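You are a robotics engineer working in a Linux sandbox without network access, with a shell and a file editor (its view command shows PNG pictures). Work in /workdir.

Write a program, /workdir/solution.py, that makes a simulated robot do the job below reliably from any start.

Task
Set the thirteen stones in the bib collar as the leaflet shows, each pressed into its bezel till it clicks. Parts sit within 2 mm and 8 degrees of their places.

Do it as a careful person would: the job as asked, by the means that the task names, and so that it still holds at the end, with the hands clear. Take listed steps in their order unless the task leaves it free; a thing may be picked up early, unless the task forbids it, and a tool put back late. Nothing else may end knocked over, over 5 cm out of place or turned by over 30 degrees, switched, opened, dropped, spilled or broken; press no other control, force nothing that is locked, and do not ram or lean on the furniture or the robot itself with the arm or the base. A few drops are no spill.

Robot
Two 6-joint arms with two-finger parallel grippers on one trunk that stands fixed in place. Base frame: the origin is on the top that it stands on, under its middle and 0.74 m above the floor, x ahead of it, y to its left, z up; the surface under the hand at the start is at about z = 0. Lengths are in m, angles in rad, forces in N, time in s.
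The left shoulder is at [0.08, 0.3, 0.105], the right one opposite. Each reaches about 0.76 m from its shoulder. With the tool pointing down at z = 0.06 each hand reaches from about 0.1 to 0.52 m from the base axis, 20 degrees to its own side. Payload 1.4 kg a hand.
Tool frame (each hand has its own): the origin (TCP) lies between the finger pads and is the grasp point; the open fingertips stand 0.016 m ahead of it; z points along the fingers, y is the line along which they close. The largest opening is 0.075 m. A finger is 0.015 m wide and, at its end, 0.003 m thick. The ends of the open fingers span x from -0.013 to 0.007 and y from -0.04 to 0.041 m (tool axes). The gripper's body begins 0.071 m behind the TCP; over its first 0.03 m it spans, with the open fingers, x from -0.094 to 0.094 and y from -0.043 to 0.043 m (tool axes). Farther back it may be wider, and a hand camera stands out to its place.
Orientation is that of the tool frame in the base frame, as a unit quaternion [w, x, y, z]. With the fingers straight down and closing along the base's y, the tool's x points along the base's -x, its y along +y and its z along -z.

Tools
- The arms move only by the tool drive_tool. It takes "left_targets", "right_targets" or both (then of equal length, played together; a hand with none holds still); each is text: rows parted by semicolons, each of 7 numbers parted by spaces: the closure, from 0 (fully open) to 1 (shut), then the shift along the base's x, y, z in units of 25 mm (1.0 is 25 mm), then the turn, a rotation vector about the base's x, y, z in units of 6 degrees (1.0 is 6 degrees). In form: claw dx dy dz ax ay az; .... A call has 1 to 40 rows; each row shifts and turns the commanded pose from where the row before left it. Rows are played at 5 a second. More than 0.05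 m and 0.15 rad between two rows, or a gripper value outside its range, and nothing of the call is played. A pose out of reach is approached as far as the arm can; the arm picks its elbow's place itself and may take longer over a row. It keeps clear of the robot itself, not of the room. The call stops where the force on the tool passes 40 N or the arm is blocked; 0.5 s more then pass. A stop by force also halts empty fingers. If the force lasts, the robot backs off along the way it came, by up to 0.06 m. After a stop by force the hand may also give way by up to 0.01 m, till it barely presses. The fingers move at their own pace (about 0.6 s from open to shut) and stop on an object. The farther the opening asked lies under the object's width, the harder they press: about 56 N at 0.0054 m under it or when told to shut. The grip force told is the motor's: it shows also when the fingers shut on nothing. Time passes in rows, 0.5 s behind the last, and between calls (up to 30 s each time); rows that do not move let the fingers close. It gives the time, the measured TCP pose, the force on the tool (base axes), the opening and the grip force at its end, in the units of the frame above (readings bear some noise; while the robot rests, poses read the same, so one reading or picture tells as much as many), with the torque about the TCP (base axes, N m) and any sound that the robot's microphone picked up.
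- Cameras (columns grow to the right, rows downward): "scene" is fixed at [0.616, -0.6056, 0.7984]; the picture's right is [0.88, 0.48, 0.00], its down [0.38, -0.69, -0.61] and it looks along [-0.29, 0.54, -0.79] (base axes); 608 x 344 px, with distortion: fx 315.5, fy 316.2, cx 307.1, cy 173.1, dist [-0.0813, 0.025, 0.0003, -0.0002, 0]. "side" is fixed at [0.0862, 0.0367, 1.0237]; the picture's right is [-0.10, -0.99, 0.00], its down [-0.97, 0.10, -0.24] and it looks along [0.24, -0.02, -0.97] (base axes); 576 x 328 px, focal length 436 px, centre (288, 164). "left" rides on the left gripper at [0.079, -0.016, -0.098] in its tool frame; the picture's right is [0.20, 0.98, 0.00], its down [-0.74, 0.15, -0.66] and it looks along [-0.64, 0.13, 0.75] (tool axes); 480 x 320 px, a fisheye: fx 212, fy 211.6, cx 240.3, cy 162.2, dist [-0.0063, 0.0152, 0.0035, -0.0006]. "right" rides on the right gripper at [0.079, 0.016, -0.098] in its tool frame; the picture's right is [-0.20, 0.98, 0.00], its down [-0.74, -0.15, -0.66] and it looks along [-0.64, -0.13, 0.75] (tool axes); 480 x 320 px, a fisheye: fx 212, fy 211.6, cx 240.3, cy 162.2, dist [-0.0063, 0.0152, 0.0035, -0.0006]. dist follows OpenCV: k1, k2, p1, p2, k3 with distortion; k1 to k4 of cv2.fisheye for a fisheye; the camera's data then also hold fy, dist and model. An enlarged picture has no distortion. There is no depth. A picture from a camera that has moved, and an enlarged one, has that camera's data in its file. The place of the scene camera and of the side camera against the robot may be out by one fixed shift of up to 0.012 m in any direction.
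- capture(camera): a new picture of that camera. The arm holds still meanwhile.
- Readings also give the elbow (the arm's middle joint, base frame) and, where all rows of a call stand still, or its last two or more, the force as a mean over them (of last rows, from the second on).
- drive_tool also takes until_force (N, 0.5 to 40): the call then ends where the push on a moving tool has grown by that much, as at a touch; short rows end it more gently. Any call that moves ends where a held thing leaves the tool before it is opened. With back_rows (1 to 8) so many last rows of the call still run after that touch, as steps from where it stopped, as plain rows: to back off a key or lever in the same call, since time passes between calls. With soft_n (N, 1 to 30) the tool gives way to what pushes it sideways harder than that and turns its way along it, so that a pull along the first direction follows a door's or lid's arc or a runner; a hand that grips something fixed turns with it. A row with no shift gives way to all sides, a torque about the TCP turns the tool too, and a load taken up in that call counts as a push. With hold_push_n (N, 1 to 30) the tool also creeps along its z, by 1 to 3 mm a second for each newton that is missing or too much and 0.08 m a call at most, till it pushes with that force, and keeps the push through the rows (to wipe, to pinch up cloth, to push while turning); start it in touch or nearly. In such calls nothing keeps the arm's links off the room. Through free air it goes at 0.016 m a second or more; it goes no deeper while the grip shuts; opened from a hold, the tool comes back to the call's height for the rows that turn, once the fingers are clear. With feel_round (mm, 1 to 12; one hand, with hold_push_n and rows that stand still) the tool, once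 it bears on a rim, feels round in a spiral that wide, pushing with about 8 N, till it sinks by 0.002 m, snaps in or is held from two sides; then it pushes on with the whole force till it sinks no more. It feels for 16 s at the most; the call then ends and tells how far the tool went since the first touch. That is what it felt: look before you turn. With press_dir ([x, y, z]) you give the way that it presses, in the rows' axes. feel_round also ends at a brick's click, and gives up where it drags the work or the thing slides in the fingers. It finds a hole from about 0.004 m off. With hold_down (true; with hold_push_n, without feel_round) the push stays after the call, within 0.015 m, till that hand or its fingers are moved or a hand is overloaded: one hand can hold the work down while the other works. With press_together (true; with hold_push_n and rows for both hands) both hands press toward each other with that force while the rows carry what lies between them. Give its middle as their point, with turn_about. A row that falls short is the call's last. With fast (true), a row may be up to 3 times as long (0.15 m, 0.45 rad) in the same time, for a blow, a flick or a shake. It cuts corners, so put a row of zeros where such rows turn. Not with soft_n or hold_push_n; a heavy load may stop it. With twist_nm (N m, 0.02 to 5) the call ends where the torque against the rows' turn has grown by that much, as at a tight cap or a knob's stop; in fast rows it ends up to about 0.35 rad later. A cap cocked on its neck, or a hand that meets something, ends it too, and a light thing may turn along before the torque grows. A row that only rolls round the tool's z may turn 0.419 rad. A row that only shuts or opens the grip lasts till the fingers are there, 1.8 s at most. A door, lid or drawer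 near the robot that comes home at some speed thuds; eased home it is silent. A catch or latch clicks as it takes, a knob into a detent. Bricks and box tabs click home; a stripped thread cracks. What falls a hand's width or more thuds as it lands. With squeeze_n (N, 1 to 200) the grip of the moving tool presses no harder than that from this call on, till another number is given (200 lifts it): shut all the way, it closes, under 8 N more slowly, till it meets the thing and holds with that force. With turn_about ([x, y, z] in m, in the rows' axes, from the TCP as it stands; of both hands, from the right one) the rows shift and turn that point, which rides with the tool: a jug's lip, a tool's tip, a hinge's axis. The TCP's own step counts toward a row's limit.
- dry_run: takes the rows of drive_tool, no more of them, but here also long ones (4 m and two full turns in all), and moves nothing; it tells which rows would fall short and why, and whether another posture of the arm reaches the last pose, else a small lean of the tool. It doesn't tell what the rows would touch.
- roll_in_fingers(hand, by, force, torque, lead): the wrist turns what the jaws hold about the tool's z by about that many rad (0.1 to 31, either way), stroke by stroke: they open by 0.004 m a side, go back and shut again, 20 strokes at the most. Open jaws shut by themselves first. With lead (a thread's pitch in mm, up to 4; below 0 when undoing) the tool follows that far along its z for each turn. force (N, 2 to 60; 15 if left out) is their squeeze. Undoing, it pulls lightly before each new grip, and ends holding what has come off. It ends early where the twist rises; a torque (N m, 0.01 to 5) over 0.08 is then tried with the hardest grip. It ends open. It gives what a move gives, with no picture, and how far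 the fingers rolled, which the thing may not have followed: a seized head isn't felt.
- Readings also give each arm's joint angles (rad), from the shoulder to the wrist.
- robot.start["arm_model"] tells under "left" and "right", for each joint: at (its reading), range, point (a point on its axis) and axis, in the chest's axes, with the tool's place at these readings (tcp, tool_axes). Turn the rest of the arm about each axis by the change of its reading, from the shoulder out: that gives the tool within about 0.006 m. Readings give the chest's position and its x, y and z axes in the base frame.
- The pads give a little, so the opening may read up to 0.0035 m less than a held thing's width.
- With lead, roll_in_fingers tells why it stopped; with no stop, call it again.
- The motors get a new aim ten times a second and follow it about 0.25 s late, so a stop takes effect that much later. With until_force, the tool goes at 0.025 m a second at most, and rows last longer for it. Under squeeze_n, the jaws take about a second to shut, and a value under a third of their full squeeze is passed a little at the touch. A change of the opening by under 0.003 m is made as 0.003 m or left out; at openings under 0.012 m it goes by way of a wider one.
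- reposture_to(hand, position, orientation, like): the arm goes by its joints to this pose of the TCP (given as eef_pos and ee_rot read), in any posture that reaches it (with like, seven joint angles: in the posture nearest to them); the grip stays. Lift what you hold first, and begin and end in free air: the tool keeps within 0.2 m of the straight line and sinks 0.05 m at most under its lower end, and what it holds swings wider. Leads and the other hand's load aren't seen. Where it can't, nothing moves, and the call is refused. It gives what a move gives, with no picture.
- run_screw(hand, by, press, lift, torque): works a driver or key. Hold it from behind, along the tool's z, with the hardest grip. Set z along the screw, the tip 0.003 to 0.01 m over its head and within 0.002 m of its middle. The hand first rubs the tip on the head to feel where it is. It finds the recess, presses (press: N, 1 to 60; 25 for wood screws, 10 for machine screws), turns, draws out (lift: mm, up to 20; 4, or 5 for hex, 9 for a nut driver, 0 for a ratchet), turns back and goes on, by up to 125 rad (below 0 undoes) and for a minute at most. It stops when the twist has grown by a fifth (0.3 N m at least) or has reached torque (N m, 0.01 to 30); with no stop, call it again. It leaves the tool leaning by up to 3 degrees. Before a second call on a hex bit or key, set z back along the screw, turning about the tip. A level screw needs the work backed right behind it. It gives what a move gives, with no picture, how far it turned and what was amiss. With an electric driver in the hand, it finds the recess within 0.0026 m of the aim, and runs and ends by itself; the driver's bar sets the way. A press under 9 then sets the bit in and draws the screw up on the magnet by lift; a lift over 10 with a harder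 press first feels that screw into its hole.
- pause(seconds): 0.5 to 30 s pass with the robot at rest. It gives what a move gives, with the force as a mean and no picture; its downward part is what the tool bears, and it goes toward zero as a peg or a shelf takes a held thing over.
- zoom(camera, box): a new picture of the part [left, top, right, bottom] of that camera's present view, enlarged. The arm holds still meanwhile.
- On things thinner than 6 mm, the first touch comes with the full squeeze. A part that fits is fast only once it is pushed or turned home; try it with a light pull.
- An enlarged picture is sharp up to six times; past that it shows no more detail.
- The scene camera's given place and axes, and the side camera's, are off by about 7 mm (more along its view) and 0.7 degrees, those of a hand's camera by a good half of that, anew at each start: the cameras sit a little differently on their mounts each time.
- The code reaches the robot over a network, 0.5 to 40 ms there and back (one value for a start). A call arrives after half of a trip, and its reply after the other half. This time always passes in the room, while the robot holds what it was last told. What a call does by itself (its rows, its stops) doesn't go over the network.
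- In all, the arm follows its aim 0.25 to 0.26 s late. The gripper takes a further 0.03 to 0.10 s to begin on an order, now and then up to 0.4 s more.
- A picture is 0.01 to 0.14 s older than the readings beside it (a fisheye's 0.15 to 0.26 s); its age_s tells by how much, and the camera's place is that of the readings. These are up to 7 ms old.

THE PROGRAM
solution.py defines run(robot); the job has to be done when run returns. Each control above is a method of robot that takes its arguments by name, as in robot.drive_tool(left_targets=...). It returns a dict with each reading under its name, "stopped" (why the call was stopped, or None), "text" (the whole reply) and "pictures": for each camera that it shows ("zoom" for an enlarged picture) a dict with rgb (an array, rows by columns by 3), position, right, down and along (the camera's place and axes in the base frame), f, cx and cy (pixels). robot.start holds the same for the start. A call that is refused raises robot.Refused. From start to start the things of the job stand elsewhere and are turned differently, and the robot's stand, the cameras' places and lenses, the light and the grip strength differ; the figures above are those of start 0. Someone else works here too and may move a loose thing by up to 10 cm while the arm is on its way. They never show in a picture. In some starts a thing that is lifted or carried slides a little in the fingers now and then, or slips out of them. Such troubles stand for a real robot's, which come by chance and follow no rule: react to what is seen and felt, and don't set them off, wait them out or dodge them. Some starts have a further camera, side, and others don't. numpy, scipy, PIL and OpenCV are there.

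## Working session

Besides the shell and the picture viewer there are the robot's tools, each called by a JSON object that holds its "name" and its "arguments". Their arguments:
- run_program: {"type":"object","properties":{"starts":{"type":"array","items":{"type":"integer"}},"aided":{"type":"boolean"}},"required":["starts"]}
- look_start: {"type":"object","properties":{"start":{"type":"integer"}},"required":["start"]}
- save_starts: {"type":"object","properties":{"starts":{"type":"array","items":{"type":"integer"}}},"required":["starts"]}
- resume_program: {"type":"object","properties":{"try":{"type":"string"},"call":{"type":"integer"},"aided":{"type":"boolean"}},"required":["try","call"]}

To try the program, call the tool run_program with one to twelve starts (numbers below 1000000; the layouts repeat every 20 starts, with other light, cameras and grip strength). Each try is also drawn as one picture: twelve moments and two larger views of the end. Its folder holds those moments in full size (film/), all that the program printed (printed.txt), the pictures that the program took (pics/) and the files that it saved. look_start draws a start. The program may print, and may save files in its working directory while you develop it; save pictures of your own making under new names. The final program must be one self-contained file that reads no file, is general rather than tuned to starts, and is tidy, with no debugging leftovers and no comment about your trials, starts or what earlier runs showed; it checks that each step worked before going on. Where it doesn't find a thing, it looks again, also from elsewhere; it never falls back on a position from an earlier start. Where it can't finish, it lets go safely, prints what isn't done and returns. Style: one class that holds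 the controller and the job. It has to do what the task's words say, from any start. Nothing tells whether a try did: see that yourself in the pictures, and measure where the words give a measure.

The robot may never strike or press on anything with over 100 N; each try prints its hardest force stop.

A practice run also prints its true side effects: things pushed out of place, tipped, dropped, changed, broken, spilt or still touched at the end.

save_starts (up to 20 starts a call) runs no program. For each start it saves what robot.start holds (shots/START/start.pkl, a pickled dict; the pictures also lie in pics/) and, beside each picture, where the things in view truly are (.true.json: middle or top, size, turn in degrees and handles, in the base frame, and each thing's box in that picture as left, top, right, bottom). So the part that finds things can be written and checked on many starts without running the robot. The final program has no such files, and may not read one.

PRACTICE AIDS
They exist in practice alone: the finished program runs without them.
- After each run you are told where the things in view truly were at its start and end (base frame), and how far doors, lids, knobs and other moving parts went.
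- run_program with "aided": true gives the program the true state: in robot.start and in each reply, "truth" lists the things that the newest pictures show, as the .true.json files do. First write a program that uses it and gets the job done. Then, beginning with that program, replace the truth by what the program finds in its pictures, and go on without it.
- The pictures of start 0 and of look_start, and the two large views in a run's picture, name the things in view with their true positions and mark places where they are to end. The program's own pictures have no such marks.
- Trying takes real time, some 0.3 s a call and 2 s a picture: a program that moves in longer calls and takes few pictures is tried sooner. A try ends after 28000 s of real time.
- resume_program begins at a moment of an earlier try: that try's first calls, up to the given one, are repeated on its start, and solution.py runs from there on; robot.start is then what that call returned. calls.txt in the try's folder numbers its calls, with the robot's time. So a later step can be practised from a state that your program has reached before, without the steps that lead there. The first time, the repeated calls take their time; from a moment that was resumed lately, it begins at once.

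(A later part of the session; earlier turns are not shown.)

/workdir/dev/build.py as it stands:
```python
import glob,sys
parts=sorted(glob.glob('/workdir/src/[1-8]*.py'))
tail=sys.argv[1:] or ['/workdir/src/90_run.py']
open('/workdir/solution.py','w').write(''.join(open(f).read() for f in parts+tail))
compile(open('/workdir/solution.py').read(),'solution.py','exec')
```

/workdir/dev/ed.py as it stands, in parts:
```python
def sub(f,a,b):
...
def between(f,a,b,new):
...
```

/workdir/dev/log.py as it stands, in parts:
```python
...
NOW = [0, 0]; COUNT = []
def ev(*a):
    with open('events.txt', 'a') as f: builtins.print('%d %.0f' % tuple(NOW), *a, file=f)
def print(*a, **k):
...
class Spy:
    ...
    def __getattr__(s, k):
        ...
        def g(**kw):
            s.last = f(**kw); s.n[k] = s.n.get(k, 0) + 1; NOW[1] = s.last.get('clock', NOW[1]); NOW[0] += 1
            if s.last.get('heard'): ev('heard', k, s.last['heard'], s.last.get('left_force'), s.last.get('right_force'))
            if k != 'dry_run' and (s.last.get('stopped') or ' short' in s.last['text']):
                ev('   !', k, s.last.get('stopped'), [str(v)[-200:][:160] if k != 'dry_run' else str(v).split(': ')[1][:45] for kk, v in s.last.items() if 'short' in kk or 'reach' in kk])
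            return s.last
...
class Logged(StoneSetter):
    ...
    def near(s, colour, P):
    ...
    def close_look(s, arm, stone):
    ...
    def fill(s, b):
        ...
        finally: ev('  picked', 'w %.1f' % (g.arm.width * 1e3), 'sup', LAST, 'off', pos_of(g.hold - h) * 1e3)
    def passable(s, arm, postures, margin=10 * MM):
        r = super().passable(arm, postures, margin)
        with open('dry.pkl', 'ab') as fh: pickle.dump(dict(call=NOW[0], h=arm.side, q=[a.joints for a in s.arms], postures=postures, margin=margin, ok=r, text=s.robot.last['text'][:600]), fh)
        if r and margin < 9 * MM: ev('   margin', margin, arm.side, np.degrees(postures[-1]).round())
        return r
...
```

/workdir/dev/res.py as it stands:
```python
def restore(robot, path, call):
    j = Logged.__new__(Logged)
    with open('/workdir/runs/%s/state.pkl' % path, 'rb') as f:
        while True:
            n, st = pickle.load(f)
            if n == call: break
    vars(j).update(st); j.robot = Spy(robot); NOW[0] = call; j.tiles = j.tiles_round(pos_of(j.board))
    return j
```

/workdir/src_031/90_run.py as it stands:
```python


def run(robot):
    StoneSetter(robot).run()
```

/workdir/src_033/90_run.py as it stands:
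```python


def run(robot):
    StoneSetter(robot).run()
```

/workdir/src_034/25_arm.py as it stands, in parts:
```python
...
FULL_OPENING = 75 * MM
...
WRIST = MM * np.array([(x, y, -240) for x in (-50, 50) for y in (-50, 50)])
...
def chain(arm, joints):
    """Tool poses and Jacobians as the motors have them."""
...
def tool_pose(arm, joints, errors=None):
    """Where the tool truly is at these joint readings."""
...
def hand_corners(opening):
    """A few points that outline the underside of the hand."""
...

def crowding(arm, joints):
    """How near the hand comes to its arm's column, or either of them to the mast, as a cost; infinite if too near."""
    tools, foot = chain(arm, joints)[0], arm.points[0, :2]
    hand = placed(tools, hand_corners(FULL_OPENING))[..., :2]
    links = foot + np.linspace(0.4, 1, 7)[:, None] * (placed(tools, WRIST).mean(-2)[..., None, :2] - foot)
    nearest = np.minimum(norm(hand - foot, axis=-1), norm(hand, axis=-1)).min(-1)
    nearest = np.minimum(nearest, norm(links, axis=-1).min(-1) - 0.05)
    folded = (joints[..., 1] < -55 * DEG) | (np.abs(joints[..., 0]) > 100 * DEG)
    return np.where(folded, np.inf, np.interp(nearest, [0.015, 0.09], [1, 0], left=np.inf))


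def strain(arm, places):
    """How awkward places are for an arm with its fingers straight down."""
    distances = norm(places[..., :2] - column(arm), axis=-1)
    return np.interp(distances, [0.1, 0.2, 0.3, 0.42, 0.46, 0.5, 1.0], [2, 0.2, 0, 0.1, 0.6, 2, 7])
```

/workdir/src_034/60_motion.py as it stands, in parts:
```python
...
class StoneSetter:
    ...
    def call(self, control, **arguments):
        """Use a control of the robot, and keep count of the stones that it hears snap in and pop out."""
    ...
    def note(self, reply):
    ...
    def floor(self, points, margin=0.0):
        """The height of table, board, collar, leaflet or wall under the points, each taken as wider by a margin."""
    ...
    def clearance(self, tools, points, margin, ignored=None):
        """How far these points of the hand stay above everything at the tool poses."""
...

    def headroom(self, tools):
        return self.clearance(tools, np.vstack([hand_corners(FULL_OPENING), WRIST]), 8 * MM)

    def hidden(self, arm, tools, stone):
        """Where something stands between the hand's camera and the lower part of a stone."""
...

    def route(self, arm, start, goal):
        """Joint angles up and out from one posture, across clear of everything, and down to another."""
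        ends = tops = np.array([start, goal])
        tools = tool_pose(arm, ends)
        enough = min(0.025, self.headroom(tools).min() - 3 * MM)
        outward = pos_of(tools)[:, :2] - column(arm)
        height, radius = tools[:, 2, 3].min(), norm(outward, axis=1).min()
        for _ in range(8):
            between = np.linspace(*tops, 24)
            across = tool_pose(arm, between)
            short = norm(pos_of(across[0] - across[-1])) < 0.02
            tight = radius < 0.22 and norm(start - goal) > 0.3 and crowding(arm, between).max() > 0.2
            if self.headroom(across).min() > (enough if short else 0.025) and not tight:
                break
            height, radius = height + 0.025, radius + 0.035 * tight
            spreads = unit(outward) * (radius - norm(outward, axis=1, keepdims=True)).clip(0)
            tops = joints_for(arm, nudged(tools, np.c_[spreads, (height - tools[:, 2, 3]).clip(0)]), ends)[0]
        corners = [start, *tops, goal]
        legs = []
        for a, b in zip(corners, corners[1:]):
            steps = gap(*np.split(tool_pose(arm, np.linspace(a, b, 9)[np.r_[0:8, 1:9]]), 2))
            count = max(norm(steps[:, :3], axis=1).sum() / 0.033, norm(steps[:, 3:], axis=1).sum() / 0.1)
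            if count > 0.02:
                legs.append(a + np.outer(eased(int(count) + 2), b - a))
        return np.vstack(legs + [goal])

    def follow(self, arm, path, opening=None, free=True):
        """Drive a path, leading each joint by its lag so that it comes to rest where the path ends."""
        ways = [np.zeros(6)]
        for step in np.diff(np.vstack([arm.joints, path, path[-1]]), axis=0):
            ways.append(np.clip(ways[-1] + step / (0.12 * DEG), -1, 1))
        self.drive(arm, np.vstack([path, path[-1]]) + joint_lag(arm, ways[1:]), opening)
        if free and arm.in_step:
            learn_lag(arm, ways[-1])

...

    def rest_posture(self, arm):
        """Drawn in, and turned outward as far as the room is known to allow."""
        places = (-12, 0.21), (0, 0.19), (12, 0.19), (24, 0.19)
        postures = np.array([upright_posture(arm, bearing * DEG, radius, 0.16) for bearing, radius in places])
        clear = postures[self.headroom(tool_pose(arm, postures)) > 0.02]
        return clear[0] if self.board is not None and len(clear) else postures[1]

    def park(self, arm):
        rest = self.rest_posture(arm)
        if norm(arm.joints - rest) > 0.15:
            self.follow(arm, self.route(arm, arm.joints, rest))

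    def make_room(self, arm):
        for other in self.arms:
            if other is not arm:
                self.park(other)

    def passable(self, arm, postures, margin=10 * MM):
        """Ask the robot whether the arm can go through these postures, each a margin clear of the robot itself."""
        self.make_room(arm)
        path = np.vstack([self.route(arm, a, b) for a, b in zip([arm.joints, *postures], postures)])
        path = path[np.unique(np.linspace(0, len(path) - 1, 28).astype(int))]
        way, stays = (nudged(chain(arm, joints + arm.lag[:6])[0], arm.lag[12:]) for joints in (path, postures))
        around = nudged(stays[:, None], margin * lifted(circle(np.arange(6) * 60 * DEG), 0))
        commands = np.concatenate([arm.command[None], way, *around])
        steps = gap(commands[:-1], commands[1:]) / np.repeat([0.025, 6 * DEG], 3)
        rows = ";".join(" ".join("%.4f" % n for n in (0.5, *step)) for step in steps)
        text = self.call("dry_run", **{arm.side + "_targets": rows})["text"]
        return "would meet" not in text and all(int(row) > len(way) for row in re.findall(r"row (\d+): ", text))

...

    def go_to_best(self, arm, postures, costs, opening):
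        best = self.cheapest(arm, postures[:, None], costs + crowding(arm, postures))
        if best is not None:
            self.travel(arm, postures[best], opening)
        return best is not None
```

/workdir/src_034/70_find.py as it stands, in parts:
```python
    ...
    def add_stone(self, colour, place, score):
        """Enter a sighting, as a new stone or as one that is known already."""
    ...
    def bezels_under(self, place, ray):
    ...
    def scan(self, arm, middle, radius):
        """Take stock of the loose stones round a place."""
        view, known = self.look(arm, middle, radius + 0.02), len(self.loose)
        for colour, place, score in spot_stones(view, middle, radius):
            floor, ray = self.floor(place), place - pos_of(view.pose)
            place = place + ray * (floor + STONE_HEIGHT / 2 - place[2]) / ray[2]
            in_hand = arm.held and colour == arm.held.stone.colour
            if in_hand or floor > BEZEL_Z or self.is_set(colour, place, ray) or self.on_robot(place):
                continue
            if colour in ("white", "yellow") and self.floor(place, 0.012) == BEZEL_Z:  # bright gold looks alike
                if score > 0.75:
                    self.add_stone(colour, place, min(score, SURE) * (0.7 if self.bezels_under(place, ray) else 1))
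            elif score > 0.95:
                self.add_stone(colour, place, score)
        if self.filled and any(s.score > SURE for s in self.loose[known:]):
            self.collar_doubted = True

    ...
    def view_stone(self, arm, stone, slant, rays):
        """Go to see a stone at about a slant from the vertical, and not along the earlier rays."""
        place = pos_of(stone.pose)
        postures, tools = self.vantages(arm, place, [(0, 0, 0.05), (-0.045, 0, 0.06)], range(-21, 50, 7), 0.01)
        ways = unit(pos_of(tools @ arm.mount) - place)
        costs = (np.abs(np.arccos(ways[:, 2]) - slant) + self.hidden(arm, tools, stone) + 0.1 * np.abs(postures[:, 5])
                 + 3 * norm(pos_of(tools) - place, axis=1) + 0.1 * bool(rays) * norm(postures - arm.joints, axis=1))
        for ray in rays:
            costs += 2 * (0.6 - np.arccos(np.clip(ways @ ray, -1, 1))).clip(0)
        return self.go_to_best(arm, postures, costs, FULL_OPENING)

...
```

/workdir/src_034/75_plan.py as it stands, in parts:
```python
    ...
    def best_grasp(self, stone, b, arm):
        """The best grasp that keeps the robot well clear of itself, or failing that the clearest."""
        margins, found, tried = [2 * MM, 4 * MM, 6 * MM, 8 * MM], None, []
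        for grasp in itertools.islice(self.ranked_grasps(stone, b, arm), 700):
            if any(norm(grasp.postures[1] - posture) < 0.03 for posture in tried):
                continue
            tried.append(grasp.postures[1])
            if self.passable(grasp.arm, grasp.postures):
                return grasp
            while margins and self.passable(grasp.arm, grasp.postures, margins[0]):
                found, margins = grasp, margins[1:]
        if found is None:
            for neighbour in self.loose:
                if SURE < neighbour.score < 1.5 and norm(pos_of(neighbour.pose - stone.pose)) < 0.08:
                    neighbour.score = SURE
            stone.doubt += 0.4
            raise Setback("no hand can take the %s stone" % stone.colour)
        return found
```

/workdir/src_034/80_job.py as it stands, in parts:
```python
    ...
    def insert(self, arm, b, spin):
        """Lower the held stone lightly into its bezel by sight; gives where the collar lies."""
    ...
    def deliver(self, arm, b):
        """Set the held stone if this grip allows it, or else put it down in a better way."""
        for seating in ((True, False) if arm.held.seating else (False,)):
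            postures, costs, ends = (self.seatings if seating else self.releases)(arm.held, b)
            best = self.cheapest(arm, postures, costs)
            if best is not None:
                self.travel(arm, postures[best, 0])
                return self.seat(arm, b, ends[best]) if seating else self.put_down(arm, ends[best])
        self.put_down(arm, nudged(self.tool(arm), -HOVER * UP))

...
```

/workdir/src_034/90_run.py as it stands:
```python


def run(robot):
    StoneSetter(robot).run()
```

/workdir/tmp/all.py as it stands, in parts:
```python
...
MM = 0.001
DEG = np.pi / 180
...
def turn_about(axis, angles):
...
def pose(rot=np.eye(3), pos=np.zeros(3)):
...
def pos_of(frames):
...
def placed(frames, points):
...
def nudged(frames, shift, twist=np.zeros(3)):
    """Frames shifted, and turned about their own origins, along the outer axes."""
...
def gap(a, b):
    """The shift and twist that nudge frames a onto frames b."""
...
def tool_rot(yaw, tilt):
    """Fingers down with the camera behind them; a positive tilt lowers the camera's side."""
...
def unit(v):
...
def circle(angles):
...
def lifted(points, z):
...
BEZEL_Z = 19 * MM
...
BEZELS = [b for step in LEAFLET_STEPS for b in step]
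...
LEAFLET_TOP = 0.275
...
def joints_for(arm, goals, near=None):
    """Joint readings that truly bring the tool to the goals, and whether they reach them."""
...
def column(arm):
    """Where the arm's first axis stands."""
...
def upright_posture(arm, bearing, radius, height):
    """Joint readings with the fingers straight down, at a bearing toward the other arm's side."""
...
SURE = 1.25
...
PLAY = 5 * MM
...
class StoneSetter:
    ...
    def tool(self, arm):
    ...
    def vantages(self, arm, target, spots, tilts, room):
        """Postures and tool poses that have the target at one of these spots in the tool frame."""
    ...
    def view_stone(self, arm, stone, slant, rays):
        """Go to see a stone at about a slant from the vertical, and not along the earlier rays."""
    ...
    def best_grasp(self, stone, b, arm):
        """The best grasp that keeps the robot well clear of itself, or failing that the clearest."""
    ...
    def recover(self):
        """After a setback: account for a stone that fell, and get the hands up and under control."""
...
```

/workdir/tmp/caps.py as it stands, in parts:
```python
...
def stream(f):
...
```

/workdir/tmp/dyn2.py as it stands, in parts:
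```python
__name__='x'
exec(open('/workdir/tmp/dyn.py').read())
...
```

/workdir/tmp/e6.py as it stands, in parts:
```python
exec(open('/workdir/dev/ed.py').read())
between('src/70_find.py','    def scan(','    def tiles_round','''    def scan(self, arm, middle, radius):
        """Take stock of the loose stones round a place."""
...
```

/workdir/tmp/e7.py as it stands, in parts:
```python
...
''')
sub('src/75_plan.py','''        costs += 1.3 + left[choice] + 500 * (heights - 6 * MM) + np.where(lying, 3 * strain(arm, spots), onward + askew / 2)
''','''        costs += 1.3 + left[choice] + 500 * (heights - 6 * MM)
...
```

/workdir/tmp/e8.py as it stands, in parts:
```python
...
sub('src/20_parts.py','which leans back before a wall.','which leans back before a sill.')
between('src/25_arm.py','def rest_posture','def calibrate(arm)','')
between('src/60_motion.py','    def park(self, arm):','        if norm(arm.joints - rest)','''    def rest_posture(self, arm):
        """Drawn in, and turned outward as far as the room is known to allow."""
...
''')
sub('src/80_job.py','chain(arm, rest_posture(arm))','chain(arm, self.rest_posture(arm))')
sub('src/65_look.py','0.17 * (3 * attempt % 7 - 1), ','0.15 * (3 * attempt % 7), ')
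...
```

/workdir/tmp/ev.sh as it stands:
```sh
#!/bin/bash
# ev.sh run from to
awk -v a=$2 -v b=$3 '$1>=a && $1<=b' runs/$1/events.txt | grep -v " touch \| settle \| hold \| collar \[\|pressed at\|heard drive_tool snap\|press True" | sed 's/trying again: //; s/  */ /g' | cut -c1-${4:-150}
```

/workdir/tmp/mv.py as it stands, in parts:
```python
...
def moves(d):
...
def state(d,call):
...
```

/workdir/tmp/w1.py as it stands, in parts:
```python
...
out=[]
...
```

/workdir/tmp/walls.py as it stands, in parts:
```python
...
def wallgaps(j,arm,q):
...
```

```bash
cd /workdir
python3 - <<'E'
import sys; sys.path.insert(0,'dev')
from ed import sub, between
f='src/25_arm.py'
between(f,'def crowding(arm, joints):','def strain(arm, places):','''def crowding(arm, joints):
    """How near an arm comes to its own column, the mast or the resting other arm, as a cost; infinite if too near."""
    tools, foot = chain(arm, joints)[0], arm.points[0, :2]
    hand = placed(tools, hand_corners(FULL_OPENING))[..., :2]
    links = foot + np.linspace(0.4, 1, 7)[:, None] * (placed(tools, WRIST).mean(-2)[..., None, :2] - foot)
    nearest = np.minimum(norm(hand - foot, axis=-1), norm(hand, axis=-1)).min(-1)
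    nearest = np.minimum(nearest, norm(links, axis=-1).min(-1) - 0.05)
    beside = norm(hand - np.clip(hand, foot * [1, -1], foot * [1, -1] + [0.3, 0]), axis=-1).min(-1)
    costs = np.interp(nearest, [0.015, 0.09], [1, 0], left=np.inf) + np.interp(beside, [0.04, 0.12], [1, 0])
    return np.where((joints[..., 1] < -55 * DEG) | (np.abs(joints[..., 0]) > 100 * DEG), np.inf, costs)


''')
f='src/60_motion.py'
sub(f,'''            if self.headroom(across).min() > (enough if short else 0.025) and not tight:
                break
''','''            room = self.headroom(across).min()
            if room < -LEAFLET_TOP or room > (enough if short else 0.025) and not tight:
                break
''')
sub(f,'''    def route(self, arm, start, goal):
        """Joint angles up and out from one posture, across clear of everything, and down to another."""''','''    def arch(self, arm, start, goal):
        """Joint angles up and out from one posture, across above whatever is not a wall, and down to another."""''')
sub(f,'''    def follow(self, arm, path, opening=None, free=True):''','''    def is_clear(self, arm, path):
        """Whether a path keeps off everything in the room, or at least as far off as its ends do."""
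        room = self.headroom(tool_pose(arm, path))
        return room.min() > min(room[0], room[-1], 10 * MM) - 8 * MM

    def route(self, arm, start, goal):
        """The direct way between two postures, or if that is not clear the way by the arm's rest."""
        path = self.arch(arm, start, goal)
        if self.is_clear(arm, path):
            return path
        rest = self.rest_posture(arm)
        return np.vstack([self.arch(arm, start, rest), self.arch(arm, rest, goal)])

    def follow(self, arm, path, opening=None, free=True):''')
sub(f,'''            self.follow(arm, self.route(arm, arm.joints, rest))''','''            self.follow(arm, self.arch(arm, arm.joints, rest))''')
between(f,'    def passable(self, arm, postures','    def go_to_best','''    def set_fingers(self, arm, opening):
        row = "%.5f 0 0 0 0 0 0" % (1 - opening / FULL_OPENING)
        self.note(self.call("drive_tool", **{arm.side + "_targets": row}))
        arm.opening = opening

    def passable(self, arm, postures, opening, margin=10 * MM):
        """Whether the arm gets to these postures clear of the room and, by its dry run, a margin clear of itself.

        The dry run takes the fingers as they stand, so they are brought to about their opening first."""
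        if not self.is_clear(arm, self.arch(arm, self.rest_posture(arm), postures[0])):
            return False
        self.make_room(arm)
        if abs(opening - arm.opening) > 15 * MM:
            self.set_fingers(arm, opening)
        path = np.vstack([self.route(arm, arm.joints, postures[0]), np.linspace(postures[0], postures[-1], 3)])
        path = path[np.unique(np.linspace(0, len(path) - 1, 28).astype(int))]
        way, stays = (nudged(chain(arm, joints + arm.lag[:6])[0], arm.lag[12:]) for joints in (path, postures))
        around = nudged(stays[:, None], margin * lifted(circle(np.arange(6) * 60 * DEG), [0, -1.2] * 3))
        commands = np.concatenate([arm.command[None], way, *around])
        steps = gap(commands[:-1], commands[1:]) / np.repeat([0.025, 6 * DEG], 3)
        rows = ";".join(" ".join("%.4f" % n for n in (1 - opening / FULL_OPENING, *step)) for step in steps)
        text = self.call("dry_run", **{arm.side + "_targets": rows})["text"]
        return "would meet" not in text and all(int(row) > len(way) for row in re.findall(r"row (\\d+): ", text))

    def cheapest(self, arm, sequences, costs, opening):
        """The number of the cheapest sequence of postures that is passable, or None."""
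        costs = np.array(costs, float)
        for _ in range(min(12, np.isfinite(costs).sum())):
            best = costs.argmin()
            if self.passable(arm, sequences[best], opening):
                return best
            costs += 10 * np.exp(-(norm(sequences[:, -1] - sequences[best, -1], axis=1) / 0.6)**2)
        return None

''')
sub(f,"costs + crowding(arm, postures))","costs + crowding(arm, postures), opening)")
f='src/70_find.py'
sub(f,'''            if colour in ("white", "yellow") and self.floor(place, 0.012) == BEZEL_Z:  # bright gold looks alike
                if score > 0.75:
                    self.add_stone(colour, place, min(score, SURE) * (0.7 if self.bezels_under(place, ray) else 1))
''','''            on_collar = self.floor(place, 0.012) == BEZEL_Z
            if colour in ("white", "yellow") and on_collar:  # bright gold looks alike
                if score > 0.75:
                    self.add_stone(colour, place, min(score, SURE) * (0.7 if self.bezels_under(place, ray) else 1))
            elif colour not in ("white", "yellow") and not on_collar:  # nothing else has such a colour, even faintly
                self.add_stone(colour, place, max(score, SURE + 0.05))
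''')
sub(f,'''        postures, tools = self.vantages(arm, place, [(0, 0, 0.05), (-0.045, 0, 0.06)], range(-21, 50, 7), 0.01)
        ways = unit(pos_of(tools @ arm.mount) - place)
        costs = (np.abs(np.arccos(ways[:, 2]) - slant) + self.hidden(arm, tools, stone) + 0.1 * np.abs(postures[:, 5])
                 + 3 * norm(pos_of(tools) - place, axis=1) + 0.1 * bool(rays) * norm(postures - arm.joints, axis=1))
''','''        spots = (0, 0, 0.05), (-0.045, 0, 0.06), (0, 0, 0.13), (0, 0.09, 0.1), (0, -0.09, 0.1)
        postures, tools = self.vantages(arm, place, spots, range(-21, 50, 7), 0.01)
        ways, distances = unit(pos_of(tools @ arm.mount) - place), norm(pos_of(tools) - place, axis=1)
        costs = (np.abs(np.arccos(ways[:, 2]) - slant) + self.hidden(arm, tools, stone) + 0.1 * np.abs(postures[:, 5])
                 + 3 * distances + 0.5 * (distances > 0.1) + 0.1 * bool(rays) * norm(postures - arm.joints, axis=1))
''')
f='src/75_plan.py'
sub(f,'''            if self.passable(grasp.arm, grasp.postures):
                return grasp
            while margins and self.passable(grasp.arm, grasp.postures, margins[0]):''','''            if self.passable(grasp.arm, grasp.postures, grasp.width + 2 * PLAY):
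                return grasp
            while margins and self.passable(grasp.arm, grasp.postures, grasp.width + 2 * PLAY, margins[0]):''')
sub('src/80_job.py',"self.cheapest(arm, postures, costs)","self.cheapest(arm, postures, costs, arm.opening)")
f='dev/log.py'
sub(f,"def passable(s, arm, postures, margin=10 * MM):\n        r = super().passable(arm, postures, margin)","def passable(s, arm, postures, opening, margin=10 * MM):\n        r = super().passable(arm, postures, opening, margin)")
sub(f,"            if s.last.get('heard'):","            if 'lean' in s.last['text'] and k != 'dry_run': ev('   ! LEANT', k, [l for l in s.last['text'].split('\\n') if 'lean' in l])\n            if s.last.get('heard'):")
E
grep -n "def between" -A8 dev/ed.py; grep -n "route(\|arch(" src/*.py; python3 dev/build.py dev/log.py
```

```text
3:def between(f,a,b,new):
4-    f='/workdir/'+f; s=open(f).read(); i=s.index(a); j=s.index(b,i) if b else len(s); open(f,'w').write(s[:i]+new+s[j:])
src/60_motion.py:112:            short = re.search(r"as far as the arm can: row (\d+)", reply["text"])
src/60_motion.py:140:    def arch(self, arm, start, goal):
src/60_motion.py:172:    def route(self, arm, start, goal):
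src/60_motion.py:174:        path = self.arch(arm, start, goal)
src/60_motion.py:178:        return np.vstack([self.arch(arm, start, rest), self.arch(arm, rest, goal)])
src/60_motion.py:244:        self.follow(arm, self.route(arm, arm.joints, goal), opening)
src/60_motion.py:247:            self.follow(arm, self.route(arm, arm.joints, goal))
src/60_motion.py:260:            self.follow(arm, self.arch(arm, arm.joints, rest))
src/60_motion.py:276:        if not self.is_clear(arm, self.arch(arm, self.rest_posture(arm), postures[0])):
src/60_motion.py:281:        path = np.vstack([self.route(arm, arm.joints, postures[0]), np.linspace(postures[0], postures[-1], 3)])
src/70_find.py:57:    def search(self, count, colours):
src/70_find.py:83:        self.search(15, COLOURS)
src/80_job.py:47:        self.search(5, [b.colour])
```

```bash
cd /workdir; python3 - <<'E'
import sys; sys.path.insert(0,'dev')
from ed import sub, between
sub('src/60_motion.py','''            room = self.headroom(across).min()
            if room < -LEAFLET_TOP or room > (enough if short else 0.025) and not tight:
                break
''','''            room = self.headroom(across)
            if np.all(room[room > -LEAFLET_TOP] > (enough if short else 0.025)) and not tight:
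                break
''')
E
cat > tmp/routes.py <<'E'
__name__='x'
exec(open('/workdir/tmp/walls.py').read())
from multiprocessing import Pool
def one(r):
    S=stream(r+'/state.pkl'); j=StoneSetter.__new__(StoneSetter); out=[]; G=[]; n=via=0
    for m in moves(r):
        if m['by'] not in ('travel','park') or m['call']<75: continue
        st=[s for c,s in S if c<=m['call']] or [S[0][1]]
        vars(j).update(st[-1]); j.loose=[]; a={a.side:a for a in j.arms}[m['h']]
        goal=m['path'][-1]; n+=1
        ok=j.is_clear(a,j.arch(a,j.rest_posture(a),goal))
        if not ok: out.append('  reject %d %s %s %s %s'%(m['call'],m['h'],m['by2'],np.degrees(goal).round(),placed(inv(j.board),pos_of(tool_pose(a,goal))[None])[0].round(2))); continue
        via+=not j.is_clear(a,j.arch(a,m['q0'],goal))
        p=j.route(a,m['q0'],goal); G.append(np.r_[wallgaps(j,a,p).min(0)[1:]*1e3,-1e3*tool_pose(a,p)[:,2,3].max()])
    return '\n'.join(['%s n %d via %d %s'%(r[5:],n,via,np.min(G,0).round())]+out)
R=[r[:-10] for r in sorted(glob.glob('runs/029_*/state.pkl')+glob.glob('runs/03[0-5]_*/state.pkl'))]
with Pool(2) as P: print('\n'.join(P.map(one,R)))
E
sed -i "s/^__name__='x'$//; s/^exec(open('\/workdir\/tmp\/walls.py').read())/exec(open('\/workdir\/tmp\/walls.py').read().split('if __name__')[0])/" tmp/routes.py; time python3 tmp/routes.py
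```

```text
029_start0 n 83 via 0 [ 217.  193.  108.  113. -240.]
029_start10 n 97 via 0 [ 223.  200.  106.  115. -204.]
029_start11 n 131 via 1 [  61.   36.  127.  106. -210.]
029_start12 n 92 via 0 [ 169.  148.  106.  111. -199.]
029_start14 n 83 via 0 [ 180.  174.  106.  117. -209.]
029_start16 n 104 via 0 [ 164.  145.  127.  111. -202.]
029_start3 n 89 via 0 [ 177.  159.  116.  127. -201.]
029_start7 n 86 via 0 [ 246.  223.  103.  114. -199.]
030_start21 n 87 via 0 [ 230.  208.  111.  111. -199.]
030_start22 n 105 via 0 [  67.   83.   88.  104. -228.]
030_start24 n 93 via 2 [ 267.  259.   -6.  -14. -225.]
  reject 100 left go_to_best [71. 39. 42. 67. 89.  0.] [-0.18  0.09  0.18]
  reject 102 left go_to_best [71. 39. 42. 67. 89.  0.] [-0.18  0.09  0.18]
030_start25 n 81 via 0 [ 214.  197.   95.  107. -202.]
030_start26 n 108 via 0 [  86.   91.  101.  118. -210.]
030_start28 n 75 via 0 [ 170.  158.  106.  106. -210.]
030_start29 n 85 via 0 [ 221.  199.   91.  108. -200.]
030_start33 n 102 via 0 [ 148.  138.  108.  107. -199.]
030_start35 n 85 via 0 [ 240.  209.  109.   97. -200.]
030_start37 n 88 via 0 [ 193.  174.   93.   91. -201.]
030_start38 n 80 via 0 [ 200.  185.  112.  114. -201.]
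030_start39 n 86 via 0 [ 232.  196.   88.   93. -227.]
031_start0 n 245 via 0 [ 218.  194.  109.  110. -265.]
031_start15 n 280 via 0 [ 239.  209.  104.  111. -204.]
031_start18 n 384 via 2 [  62.   34.  105.   80. -209.]
031_start19 n 190 via 2 [  46.   39.   87.   80. -238.]
  reject 723 right travel [-114.   -4.   90.   83.   92.   -6.] [-0.36 -0.45  0.2 ]
031_start5 n 138 via 0 [ 217.  196.   96.  108. -207.]
031_start8 n 253 via 1 [  70.   57.  111.  104. -209.]
032_start0 n 172 via 0 [ 217.  193.  106.  112. -242.]
032_start11 n 222 via 1 [  71.   54.  121.  106. -215.]
032_start13 n 165 via 0 [ 149.  139.  122.  117. -199.]
032_start15 n 140 via 0 [ 223.  198.   83.   90. -201.]
032_start18 n 150 via 0 [ 212.  190.  113.  118. -205.]
032_start19 n 417 via 3 [  41.   54.   87.   67. -236.]
  reject 914 right travel [-93.  -3.  97.  85. 113. -90.] [-0.37 -0.48  0.19]
032_start5 n 418 via 0 [  85.   69.   94.   58. -218.]
032_start8 n 139 via 0 [ 172.  159.  111.  110. -205.]
033_start1 n 210 via 2 [  40.   24.  115.  105. -210.]
  reject 603 right travel [-67. -15. 101.  86.  89.   5.] [-0.23 -0.45  0.2 ]
033_start10 n 138 via 0 [ 210.  187.  106.  115. -203.]
033_start14 n 106 via 0 [ 181.  175.  113.  125. -208.]
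033_start2 n 117 via 0 [  64.   80.   90.  105. -203.]
033_start4 n 126 via 2 [ 250.  258.   -7.  -14. -224.]
  reject 99 left travel [72. 39. 41. 67. 90.  2.] [-0.18  0.09  0.18]
  reject 101 left travel [72. 39. 41. 67. 90.  2.] [-0.18  0.09  0.18]
  reject 141 left travel [72. 39. 41. 67. 90.  2.] [-0.18  0.09  0.18]
  reject 143 left travel [72. 39. 41. 67. 90.  2.] [-0.18  0.09  0.18]
033_start6 n 126 via 0 [  86.   91.  100.  115. -204.]
035_start51 n 131 via 1 [  75.   63.  108.  107. -211.]
035_start53 n 112 via 0 [ 148.  137.  107.   99. -201.]
035_start71 n 102 via 0 [ 155.  131.  110.  118. -200.]
035_start73 n 96 via 0 [ 149.  137.  122.  118. -202.]
real	1m4.636s
user	2m3.055s
sys	0m1.431s
```

```bash
cd /workdir; cat > tmp/r2.py <<'E'
exec(open('/workdir/tmp/walls.py').read().split('if __name__')[0])
for r in ('runs/033_start4','runs/030_start24'):
    j=StoneSetter.__new__(StoneSetter); vars(j).update(stream(r+'/state.pkl')[0][1]); j.loose=[]; a=j.arms[0]
    rest=j.rest_posture(a); print(np.degrees(rest).round(), column(a))
    p=j.arch(a,rest,np.radians([72,39,41,67,90,2.])); print(j.headroom(tool_pose(a,p)).round(2), wallgaps(j,a,p)[:,3:].min(1).round(3))
    # which goals over the mat are rejected
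    for x in np.arange(.12,-.32,-.06):
        s=''
        for y in np.arange(.45,-.1,-.05):
            P=placed(j.board,np.array([[x,y,.055]]))[0]; b=np.arctan2(*(P[:2]-column(a))[::-1])
            T=pose(tool_rot(b+np.array([0,1,-1.]),0.),P); q,ok=joints_for(a,T); ok&=j.headroom(T)>0; ok&=np.isfinite(crowding(a,q))
            s+=' '+''.join('.' if not k else '+' if j.is_clear(a,j.arch(a,rest,qq)) else 'X' for qq,k in zip(q,ok))
        print('%5.2f'%x,s)
E
python3 tmp/r2.py
```

```text
[ -1.  -7. 103.  82.  89.  -2.] [0.073 0.339]
[ 0.15 -0.75 -0.73 -0.73 -0.73 -0.72  0.19  0.06  0.09  0.12  0.17  0.19  0.19  0.19  0.19  0.18  0.19  0.18  0.18  0.18  0.18  0.17  0.15  0.15  0.15] [0.027 0.019 0.015 0.016 0.017 0.02  0.026 0.037 0.054 0.079 0.111 0.152 0.198 0.248 0.265 0.28  0.294 0.307 0.316 0.323 0.325 0.325 0.327 0.328 0.328]
 0.12  +++ +++ .++ +++ +.+ +.+ +.+ +.+ ... ... ...
 0.06  +++ +++ +++ +++ +++ +++ +++ +++ ... ... ...
 0.00  ++X +++ +++ +++ +++ +++ +++ +++ ... ... ...
-0.06  XX. X+X ++X +XX +++ +++ +++ .+X ... ... ...
-0.12  .+. XX. XXX XXX +XX +++ X+X ... ... ... ...
-0.18  ... ... ... XX. XXX XXX .XX ... ... ... ...
-0.24  ... ... ... ... XXX XXX ... ... ... ... ...
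-0.30  ... ... ... ... ... ... ... ... ... ... ...
[ -1.  -7. 102.  82.  89.  -1.] [0.072 0.291]
[ 0.15  0.13 -0.74 -0.73 -0.73 -0.72 -0.72  0.2   0.06  0.09  0.12  0.17  0.19  0.19  0.19  0.19  0.18  0.19  0.18  0.18  0.18  0.18  0.17  0.15  0.15  0.15] [0.03  0.024 0.018 0.017 0.017 0.018 0.021 0.028 0.039 0.056 0.08  0.113 0.153 0.199 0.249 0.265 0.28  0.294 0.307 0.317 0.323 0.325 0.326 0.327 0.328 0.328]
 0.12  +++ +++ +++ +++ +.+ +.+ +.+ +.+ ... ... ...
 0.06  +++ +++ +++ +++ +++ +++ +++ +++ ... ... ...
 0.00  ++X +++ +++ +++ +++ +++ +++ +++ ... ... ...
-0.06  XX. X+X ++X +XX +++ +++ +++ X+X ... ... ...
-0.12  ... XX. XXX XX. +XX +++ X+X ... ... ... ...
-0.18  ... ... ... XX. XXX XXX XXX ... ... ... ...
-0.24  ... ... ... ... ... XXX ... ... ... ... ...
-0.30  ... ... ... ... ... ... ... ... ... ... ...
```

```bash
cd /workdir; python3 - <<'E'
import sys; sys.path.insert(0,'dev')
from ed import sub, between
f='src/60_motion.py'
sub(f,'''    def headroom(self, tools):
        return self.clearance(tools, np.vstack([hand_corners(FULL_OPENING), WRIST]), 8 * MM)''','''    def headroom(self, tools, margin=8 * MM):
        return self.clearance(tools, np.vstack([hand_corners(FULL_OPENING), WRIST]), margin)''')
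between(f,'    def route(self, arm, start, goal):','    def follow(','''    def havens(self, arm):
        """Drawn-in postures that are known to keep well off everything in the room, the most outward first."""
        places = (-12, 0.21), (0, 0.19), (12, 0.19), (24, 0.19), (45, 0.2)
        postures = np.array([upright_posture(arm, bearing * DEG, radius, 0.16) for bearing, radius in places])
        clear = postures[self.headroom(tool_pose(arm, postures), 0.03) > 0.02]
        return clear if self.board is not None and len(clear) else postures[1:]

    def route(self, arm, start, goal):
        """The direct way between two postures or, if only that is clear, a way round by a haven."""
        direct = self.arch(arm, start, goal)
        if self.is_clear(arm, direct):
            return direct
        detours = (np.vstack([self.arch(arm, start, haven), self.arch(arm, haven, goal)]) for haven in self.havens(arm))
        return next((path for path in detours if self.is_clear(arm, path)), direct)

''')
between(f,'    def rest_posture(self, arm):','    def make_room(','''    def park(self, arm):
        rest = self.havens(arm)[0]
        if norm(arm.joints - rest) > 0.15:
            self.follow(arm, self.route(arm, arm.joints, rest))

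''')
sub(f,'''        if not self.is_clear(arm, self.arch(arm, self.rest_posture(arm), postures[0])):
            return False
''','''        there, back = self.route(arm, arm.joints, postures[0]), self.route(arm, postures[0], self.havens(arm)[0])
        if not (self.is_clear(arm, there) and self.is_clear(arm, back)):
            return False
''')
sub(f,"np.vstack([self.route(arm, arm.joints, postures[0]), np.linspace(postures[0], postures[-1], 3)])","np.vstack([there, np.linspace(postures[0], postures[-1], 3)])")
sub('src/80_job.py',"self.rest_posture(arm)","self.havens(arm)[0]")
E
sed -i 's/rest=j.rest_posture(a)/rest=j.havens(a)[0]/; s/j.is_clear(a,j.arch(a,rest,qq))/j.is_clear(a,j.route(a,rest,qq))/' tmp/r2.py; python3 tmp/r2.py
sed -i 's/ok=j.is_clear(a,j.arch(a,j.rest_posture(a),goal))/ok=j.is_clear(a,j.route(a,goal,j.havens(a)[0])) and j.is_clear(a,j.route(a,m["q0"],goal))/' tmp/routes.py; python3 tmp/routes.py | grep -v "via 0"
```

```text
[ 11.  -7. 103.  82.  89.  -2.] [0.073 0.339]
[0.14 0.15 0.15 0.16 0.07 0.06 0.09 0.12 0.16 0.17 0.17 0.17 0.16 0.16 0.16 0.16 0.16 0.16 0.15 0.15 0.15 0.15] [0.068 0.059 0.055 0.056 0.059 0.066 0.078 0.095 0.121 0.155 0.196 0.244 0.264 0.279 0.295 0.309 0.32  0.327 0.329 0.329 0.328 0.328]
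 0.12  +++ +++ .++ +++ +.+ +.+ +.+ +.+ ... ... ...
 0.06  +++ +++ +++ +++ +++ +++ +++ +++ ... ... ...
 0.00  +++ +++ +++ +++ +++ +++ +++ +++ ... ... ...
-0.06  ++. +++ +++ +++ +++ +++ +++ .++ ... ... ...
-0.12  .+. ++. +++ +++ +++ +++ +++ ... ... ... ...
-0.18  ... ... ... ++. +++ +++ .++ ... ... ... ...
-0.24  ... ... ... ... +++ +++ ... ... ... ... ...
-0.30  ... ... ... ... ... ... ... ... ... ... ...
[ 11.  -7. 102.  82.  89.  -1.] [0.072 0.291]
[0.14 0.15 0.15 0.16 0.05 0.07 0.09 0.13 0.16 0.17 0.17 0.17 0.16 0.16 0.16 0.16 0.16 0.16 0.15 0.15 0.15 0.15] [0.068 0.06  0.056 0.057 0.061 0.067 0.079 0.097 0.122 0.156 0.197 0.245 0.264 0.28  0.295 0.309 0.32  0.327 0.329 0.329 0.328 0.328]
 0.12  +++ +++ +++ +++ +.+ +.+ +.+ +.+ ... ... ...
 0.06  +++ +++ +++ +++ +++ +++ +++ +++ ... ... ...
 0.00  +++ +++ +++ +++ +++ +++ +++ +++ ... ... ...
-0.06  ++. +++ +++ +++ +++ +++ +++ +++ ... ... ...
-0.12  ... ++. +++ ++. +++ +++ +++ ... ... ... ...
-0.18  ... ... ... ++. +++ +++ +++ ... ... ... ...
-0.24  ... ... ... ... ... +++ ... ... ... ... ...
-0.30  ... ... ... ... ... ... ... ... ... ... ...
029_start11 n 131 via 1 [  61.   36.  127.  106. -210.]
030_start24 n 93 via 3 [ 267.  259.   -6.  -14. -208.]
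031_start18 n 384 via 2 [  62.   34.  105.   80. -209.]
031_start19 n 190 via 3 [  44.   39.   87.   80. -238.]
031_start8 n 253 via 1 [  70.   57.  111.  104. -209.]
032_start11 n 222 via 1 [  71.   54.  121.  106. -215.]
032_start19 n 417 via 2 [  68.   59.   87.   67. -236.]
  reject 914 right travel [-93.  -3.  97.  85. 113. -90.] [-0.37 -0.48  0.19]
  reject 916 right make_room [-12.  -3.  99.  83.  92.  -2.] [-0.05 -0.28  0.16]
033_start1 n 210 via 1 [  91.   73.  115.  105. -210.]
  reject 603 right travel [-67. -15. 101.  86.  89.   5.] [-0.23 -0.45  0.2 ]
  reject 606 right travel [-22.  29.  63.  69.  88.   2.] [ 0.09 -0.44  0.15]
033_start4 n 126 via 4 [ 250.  258.   -7.  -14. -216.]
035_start51 n 131 via 1 [  75.   63.  108.  107. -211.]
```

```bash
cd /workdir; cat > dev/e41.py <<'E'
def run(robot):
    j = restore(robot, '035_start53', 568)
    stone = [s for s in j.loose if s.colour == 'purple'][0]
    j.fill(BEZELS[-1]); builtins.print('set', len(j.filled), NOW)
    R = j.arms[1]; b = BEZELS[-1]; j.filled.discard(b.key)
    for d, bearing, yaw in ((.08, 0, 0), (.08, 35, 15), (.08, -35, 30), (.07, 0, 20), (.07, 35, 45), (.06, 0, 0)):
        s = Record(shape='hexagon', colour='purple', score=2.0, doubt=0.0, floor=0.0, pose=pose(turn_about('z', yaw * DEG), np.r_[column(R) + d * circle(bearing * DEG), .006]))
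        j.loose = [s]; n = NOW[0]
        try:
            views = [j.view_stone(R, s, sl * DEG, []) and j.close_look(R, s) and (np.degrees(R.joints).round(), round(norm(pos_of(j.tool(R) - s.pose)), 2)) for sl in (25, 60)]
            n1 = NOW[0]; builtins.print(d, bearing, 'views', views, n1 - n)
            g = j.best_grasp(s, b, R); builtins.print('   grasp', g.arm.side, np.degrees(g.postures[1]).round(), NOW[0] - n1, j.passable(g.arm, g.postures, .033))
        except Setback as e: builtins.print('   ', e, NOW[0] - n); j.recover()
E
python3 dev/build.py dev/log.py dev/res.py dev/e41.py
```

```text
(no output)
```

{"name": "resume_program", "arguments": {"try": "035_start53", "call": 568, "aided": true}}

```text
start 53: the program ran to its end; ended at 1217 s after 1187 calls; force stops 0; side effects: none; picture: runs/041_start53/film.png
truly, at the start (base frame, m): teal round stone middle [0.419, -0.246, 0.018], turned 86.0 degrees; teal round stone middle [0.431, 0.104, 0.018], turned 100.0 degrees; teal round stone middle [0.49, -0.298, 0.018], turned -179.0 degrees; teal round stone middle [0.28, 0.231, 0.006], turned 59.0 degrees; red round stone middle [0.359, -0.474, 0.006], turned 44.0 degrees; red round stone middle [0.364, -0.321, 0.018], turned 43.0 degrees; yellow round stone middle [0.482, 0.008, 0.018], turned 88.0 degrees; purple hexagon stone middle [0.149, -0.296, 0.006], turned -121.0 degrees; green drop stone middle [0.312, 0.081, 0.018], turned 61.0 degrees; white oval stone middle [0.445, 0.161, 0.018], turned 44.0 degrees; white oval stone middle [0.197, 0.067, 0.006], turned -19.0 degrees; blue square stone middle [0.344, -0.432, 0.018], turned -81.0 degrees; blue square stone middle [0.193, -0.177, 0.006], turned 151.0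 degrees; beige project board middle [0.365, -0.12, 0.009], turned -90.0 degrees; bib collar middle [0.378, -0.12, 0.015], turned -90.0 degrees; leaflet middle [0.636, -0.069, 0.133], turned -91.0 degrees
truly, at the end (base frame, m): teal round stone middle [0.347, -0.15, 0.021], turned 115.0 degrees; teal round stone middle [0.348, -0.089, 0.021], turned -122.0 degrees; teal round stone middle [0.39, -0.194, 0.021], turned -75.0 degrees; teal round stone middle [0.39, -0.045, 0.021], turned 46.0 degrees; red round stone middle [0.364, -0.176, 0.021], turned 134.0 degrees; red round stone middle [0.365, -0.063, 0.021], turned 45.0 degrees; yellow round stone middle [0.342, -0.119, 0.021], turned 39.0 degrees; purple hexagon stone middle [0.312, -0.119, 0.021], turned -150.0 degrees; green drop stone middle [0.278, -0.119, 0.021], turned -88.0 degrees; white oval stone middle [0.313, -0.085, 0.021], turned 93.0 degrees; white oval stone middle [0.312, -0.153, 0.021], turned -90.0 degrees; blue square stone middle [0.33, -0.183, 0.021], turned -90.0 degrees; blue square stone middle [0.33, -0.056, 0.021], turned 0.0 degrees; bib collar middle [0.375, -0.12, 0.015], turned -90.0 degrees; beige project board middle [0.365, -0.12, 0.009], turned -90.0 degrees
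set 13 [713, 994.8]
0.08 0 views [(array([ 20.,  -1., 118.,  83.,  82.,  22.]), np.float64(0.13)), (array([ -68.,  -22.,  132.,   84.,   59., -113.]), np.float64(0.13))] 7
   grasp right [-18.  -1. 140.  65.  85.  11.] 216 False
0.08 35 views [(array([ 53.,  -0., 118.,  83.,  81.,  21.]), np.float64(0.13)), (array([ -36.,  -22.,  132.,   85.,   58., -115.]), np.float64(0.14))] 7
   grasp right [  5.  -3. 143.  65.  82.  18.] 84 True
0.08 -35 views [(array([-96., -16., 130.,  77.,  73.,  59.]), np.float64(0.13)), (array([ 31., -21., 131.,  85., 121., 116.]), np.float64(0.13))] 9
   grasp right [-49.  -0. 140.  66.  87.  10.] 221 False
0.07 0 views [(array([  9.,  -1., 119.,  83.,  80.,  26.]), np.float64(0.13)), (array([ 45., -22., 129.,  83., 115., 111.]), np.float64(0.13))] 7
   grasp right [-25.  -4. 143.  65.  84.  14.] 163 False
0.07 35 views [(array([ 43.,  -2., 119.,  83.,  80.,  26.]), np.float64(0.13)), (array([ -17.,  -24.,  131.,   83.,   63., -108.]), np.float64(0.13))] 7
    no hand can take the purple stone 187
0.06 0 views [(array([ 10.,  -4., 121.,  82.,  80.,  27.]), np.float64(0.13)), (array([ 47., -23., 130.,  85., 115., 113.]), np.float64(0.13))] 7
    no hand can take the purple stone 137
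```

```bash
cd /workdir
python3 dev/build.py; tmp/ev.sh 041_start53 560 720; grep -c LEANT runs/041_start53/events.txt; grep "margin\|   !" runs/041_start53/events.txt | tail -20 | cut -c1-200
```

```text
568 0 ===== (112, 0) purple
577 922 inspect [ 157.6 -303.7 6. ] tilt 0 worth [0.91] err [ 8.6 -7.7 0. ] yaw -0 truetilt 0
656 924 margin 0.002 right [-31. -11. 145. 63. 82. 29.]
657 924 margin 0.004 right [-31. -11. 145. 63. 82. 29.]
658 924 margin 0.006 right [-31. -11. 145. 63. 82. 29.]
670 924 pick right deep tilt -24 w 19.4 level True cost 0.72 [-33. -4. 143. 64. 80. 26.]
678 947 picked w 18.2 sup [0.87, 0.89] off [ 0.6 0. -0.9]
680 950 put right [ 351.5 -307.4 31.4] tool -24 stone 0
692 965 inspect [ 352.9 -301.4 18. ] tilt 0 worth [0.88] err [ 9.9 -6.4 0. ] yaw 0 truetilt 0
694 967 pick right seating tilt 0 w 19.4 level True cost 0.01 [ 5. 16. 107. 58. 90. -26.]
702 982 picked w 18.2 sup [0.91, 0.69] off [1.6 0. 0.6]
0
656 924    margin 0.002 right [-31. -11. 145.  63.  82.  29.]
657 924    margin 0.004 right [-31. -11. 145.  63.  82.  29.]
658 924    margin 0.006 right [-31. -11. 145.  63.  82.  29.]
789 1006    margin 0.002 right [-18.  -1. 140.  65.  85.  11.]
790 1006    margin 0.004 right [-18.  -1. 140.  65.  85.  11.]
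791 1006    margin 0.006 right [-18.  -1. 140.  65.  85.  11.]
1111 1080    margin 0.002 right [-49.  -0. 140.  66.  87.  10.]
1376 1120    margin 0.002 right [-25.  -4. 143.  65.  84.  14.]
1377 1120    margin 0.004 right [-25.  -4. 143.  65.  84.  14.]
1378 1120    margin 0.006 right [-25.  -4. 143.  65.  84.  14.]
```

```bash
cd /workdir; python3 dev/build.py dev/log.py; cp -r src src_042
```

```text
(no output)
```

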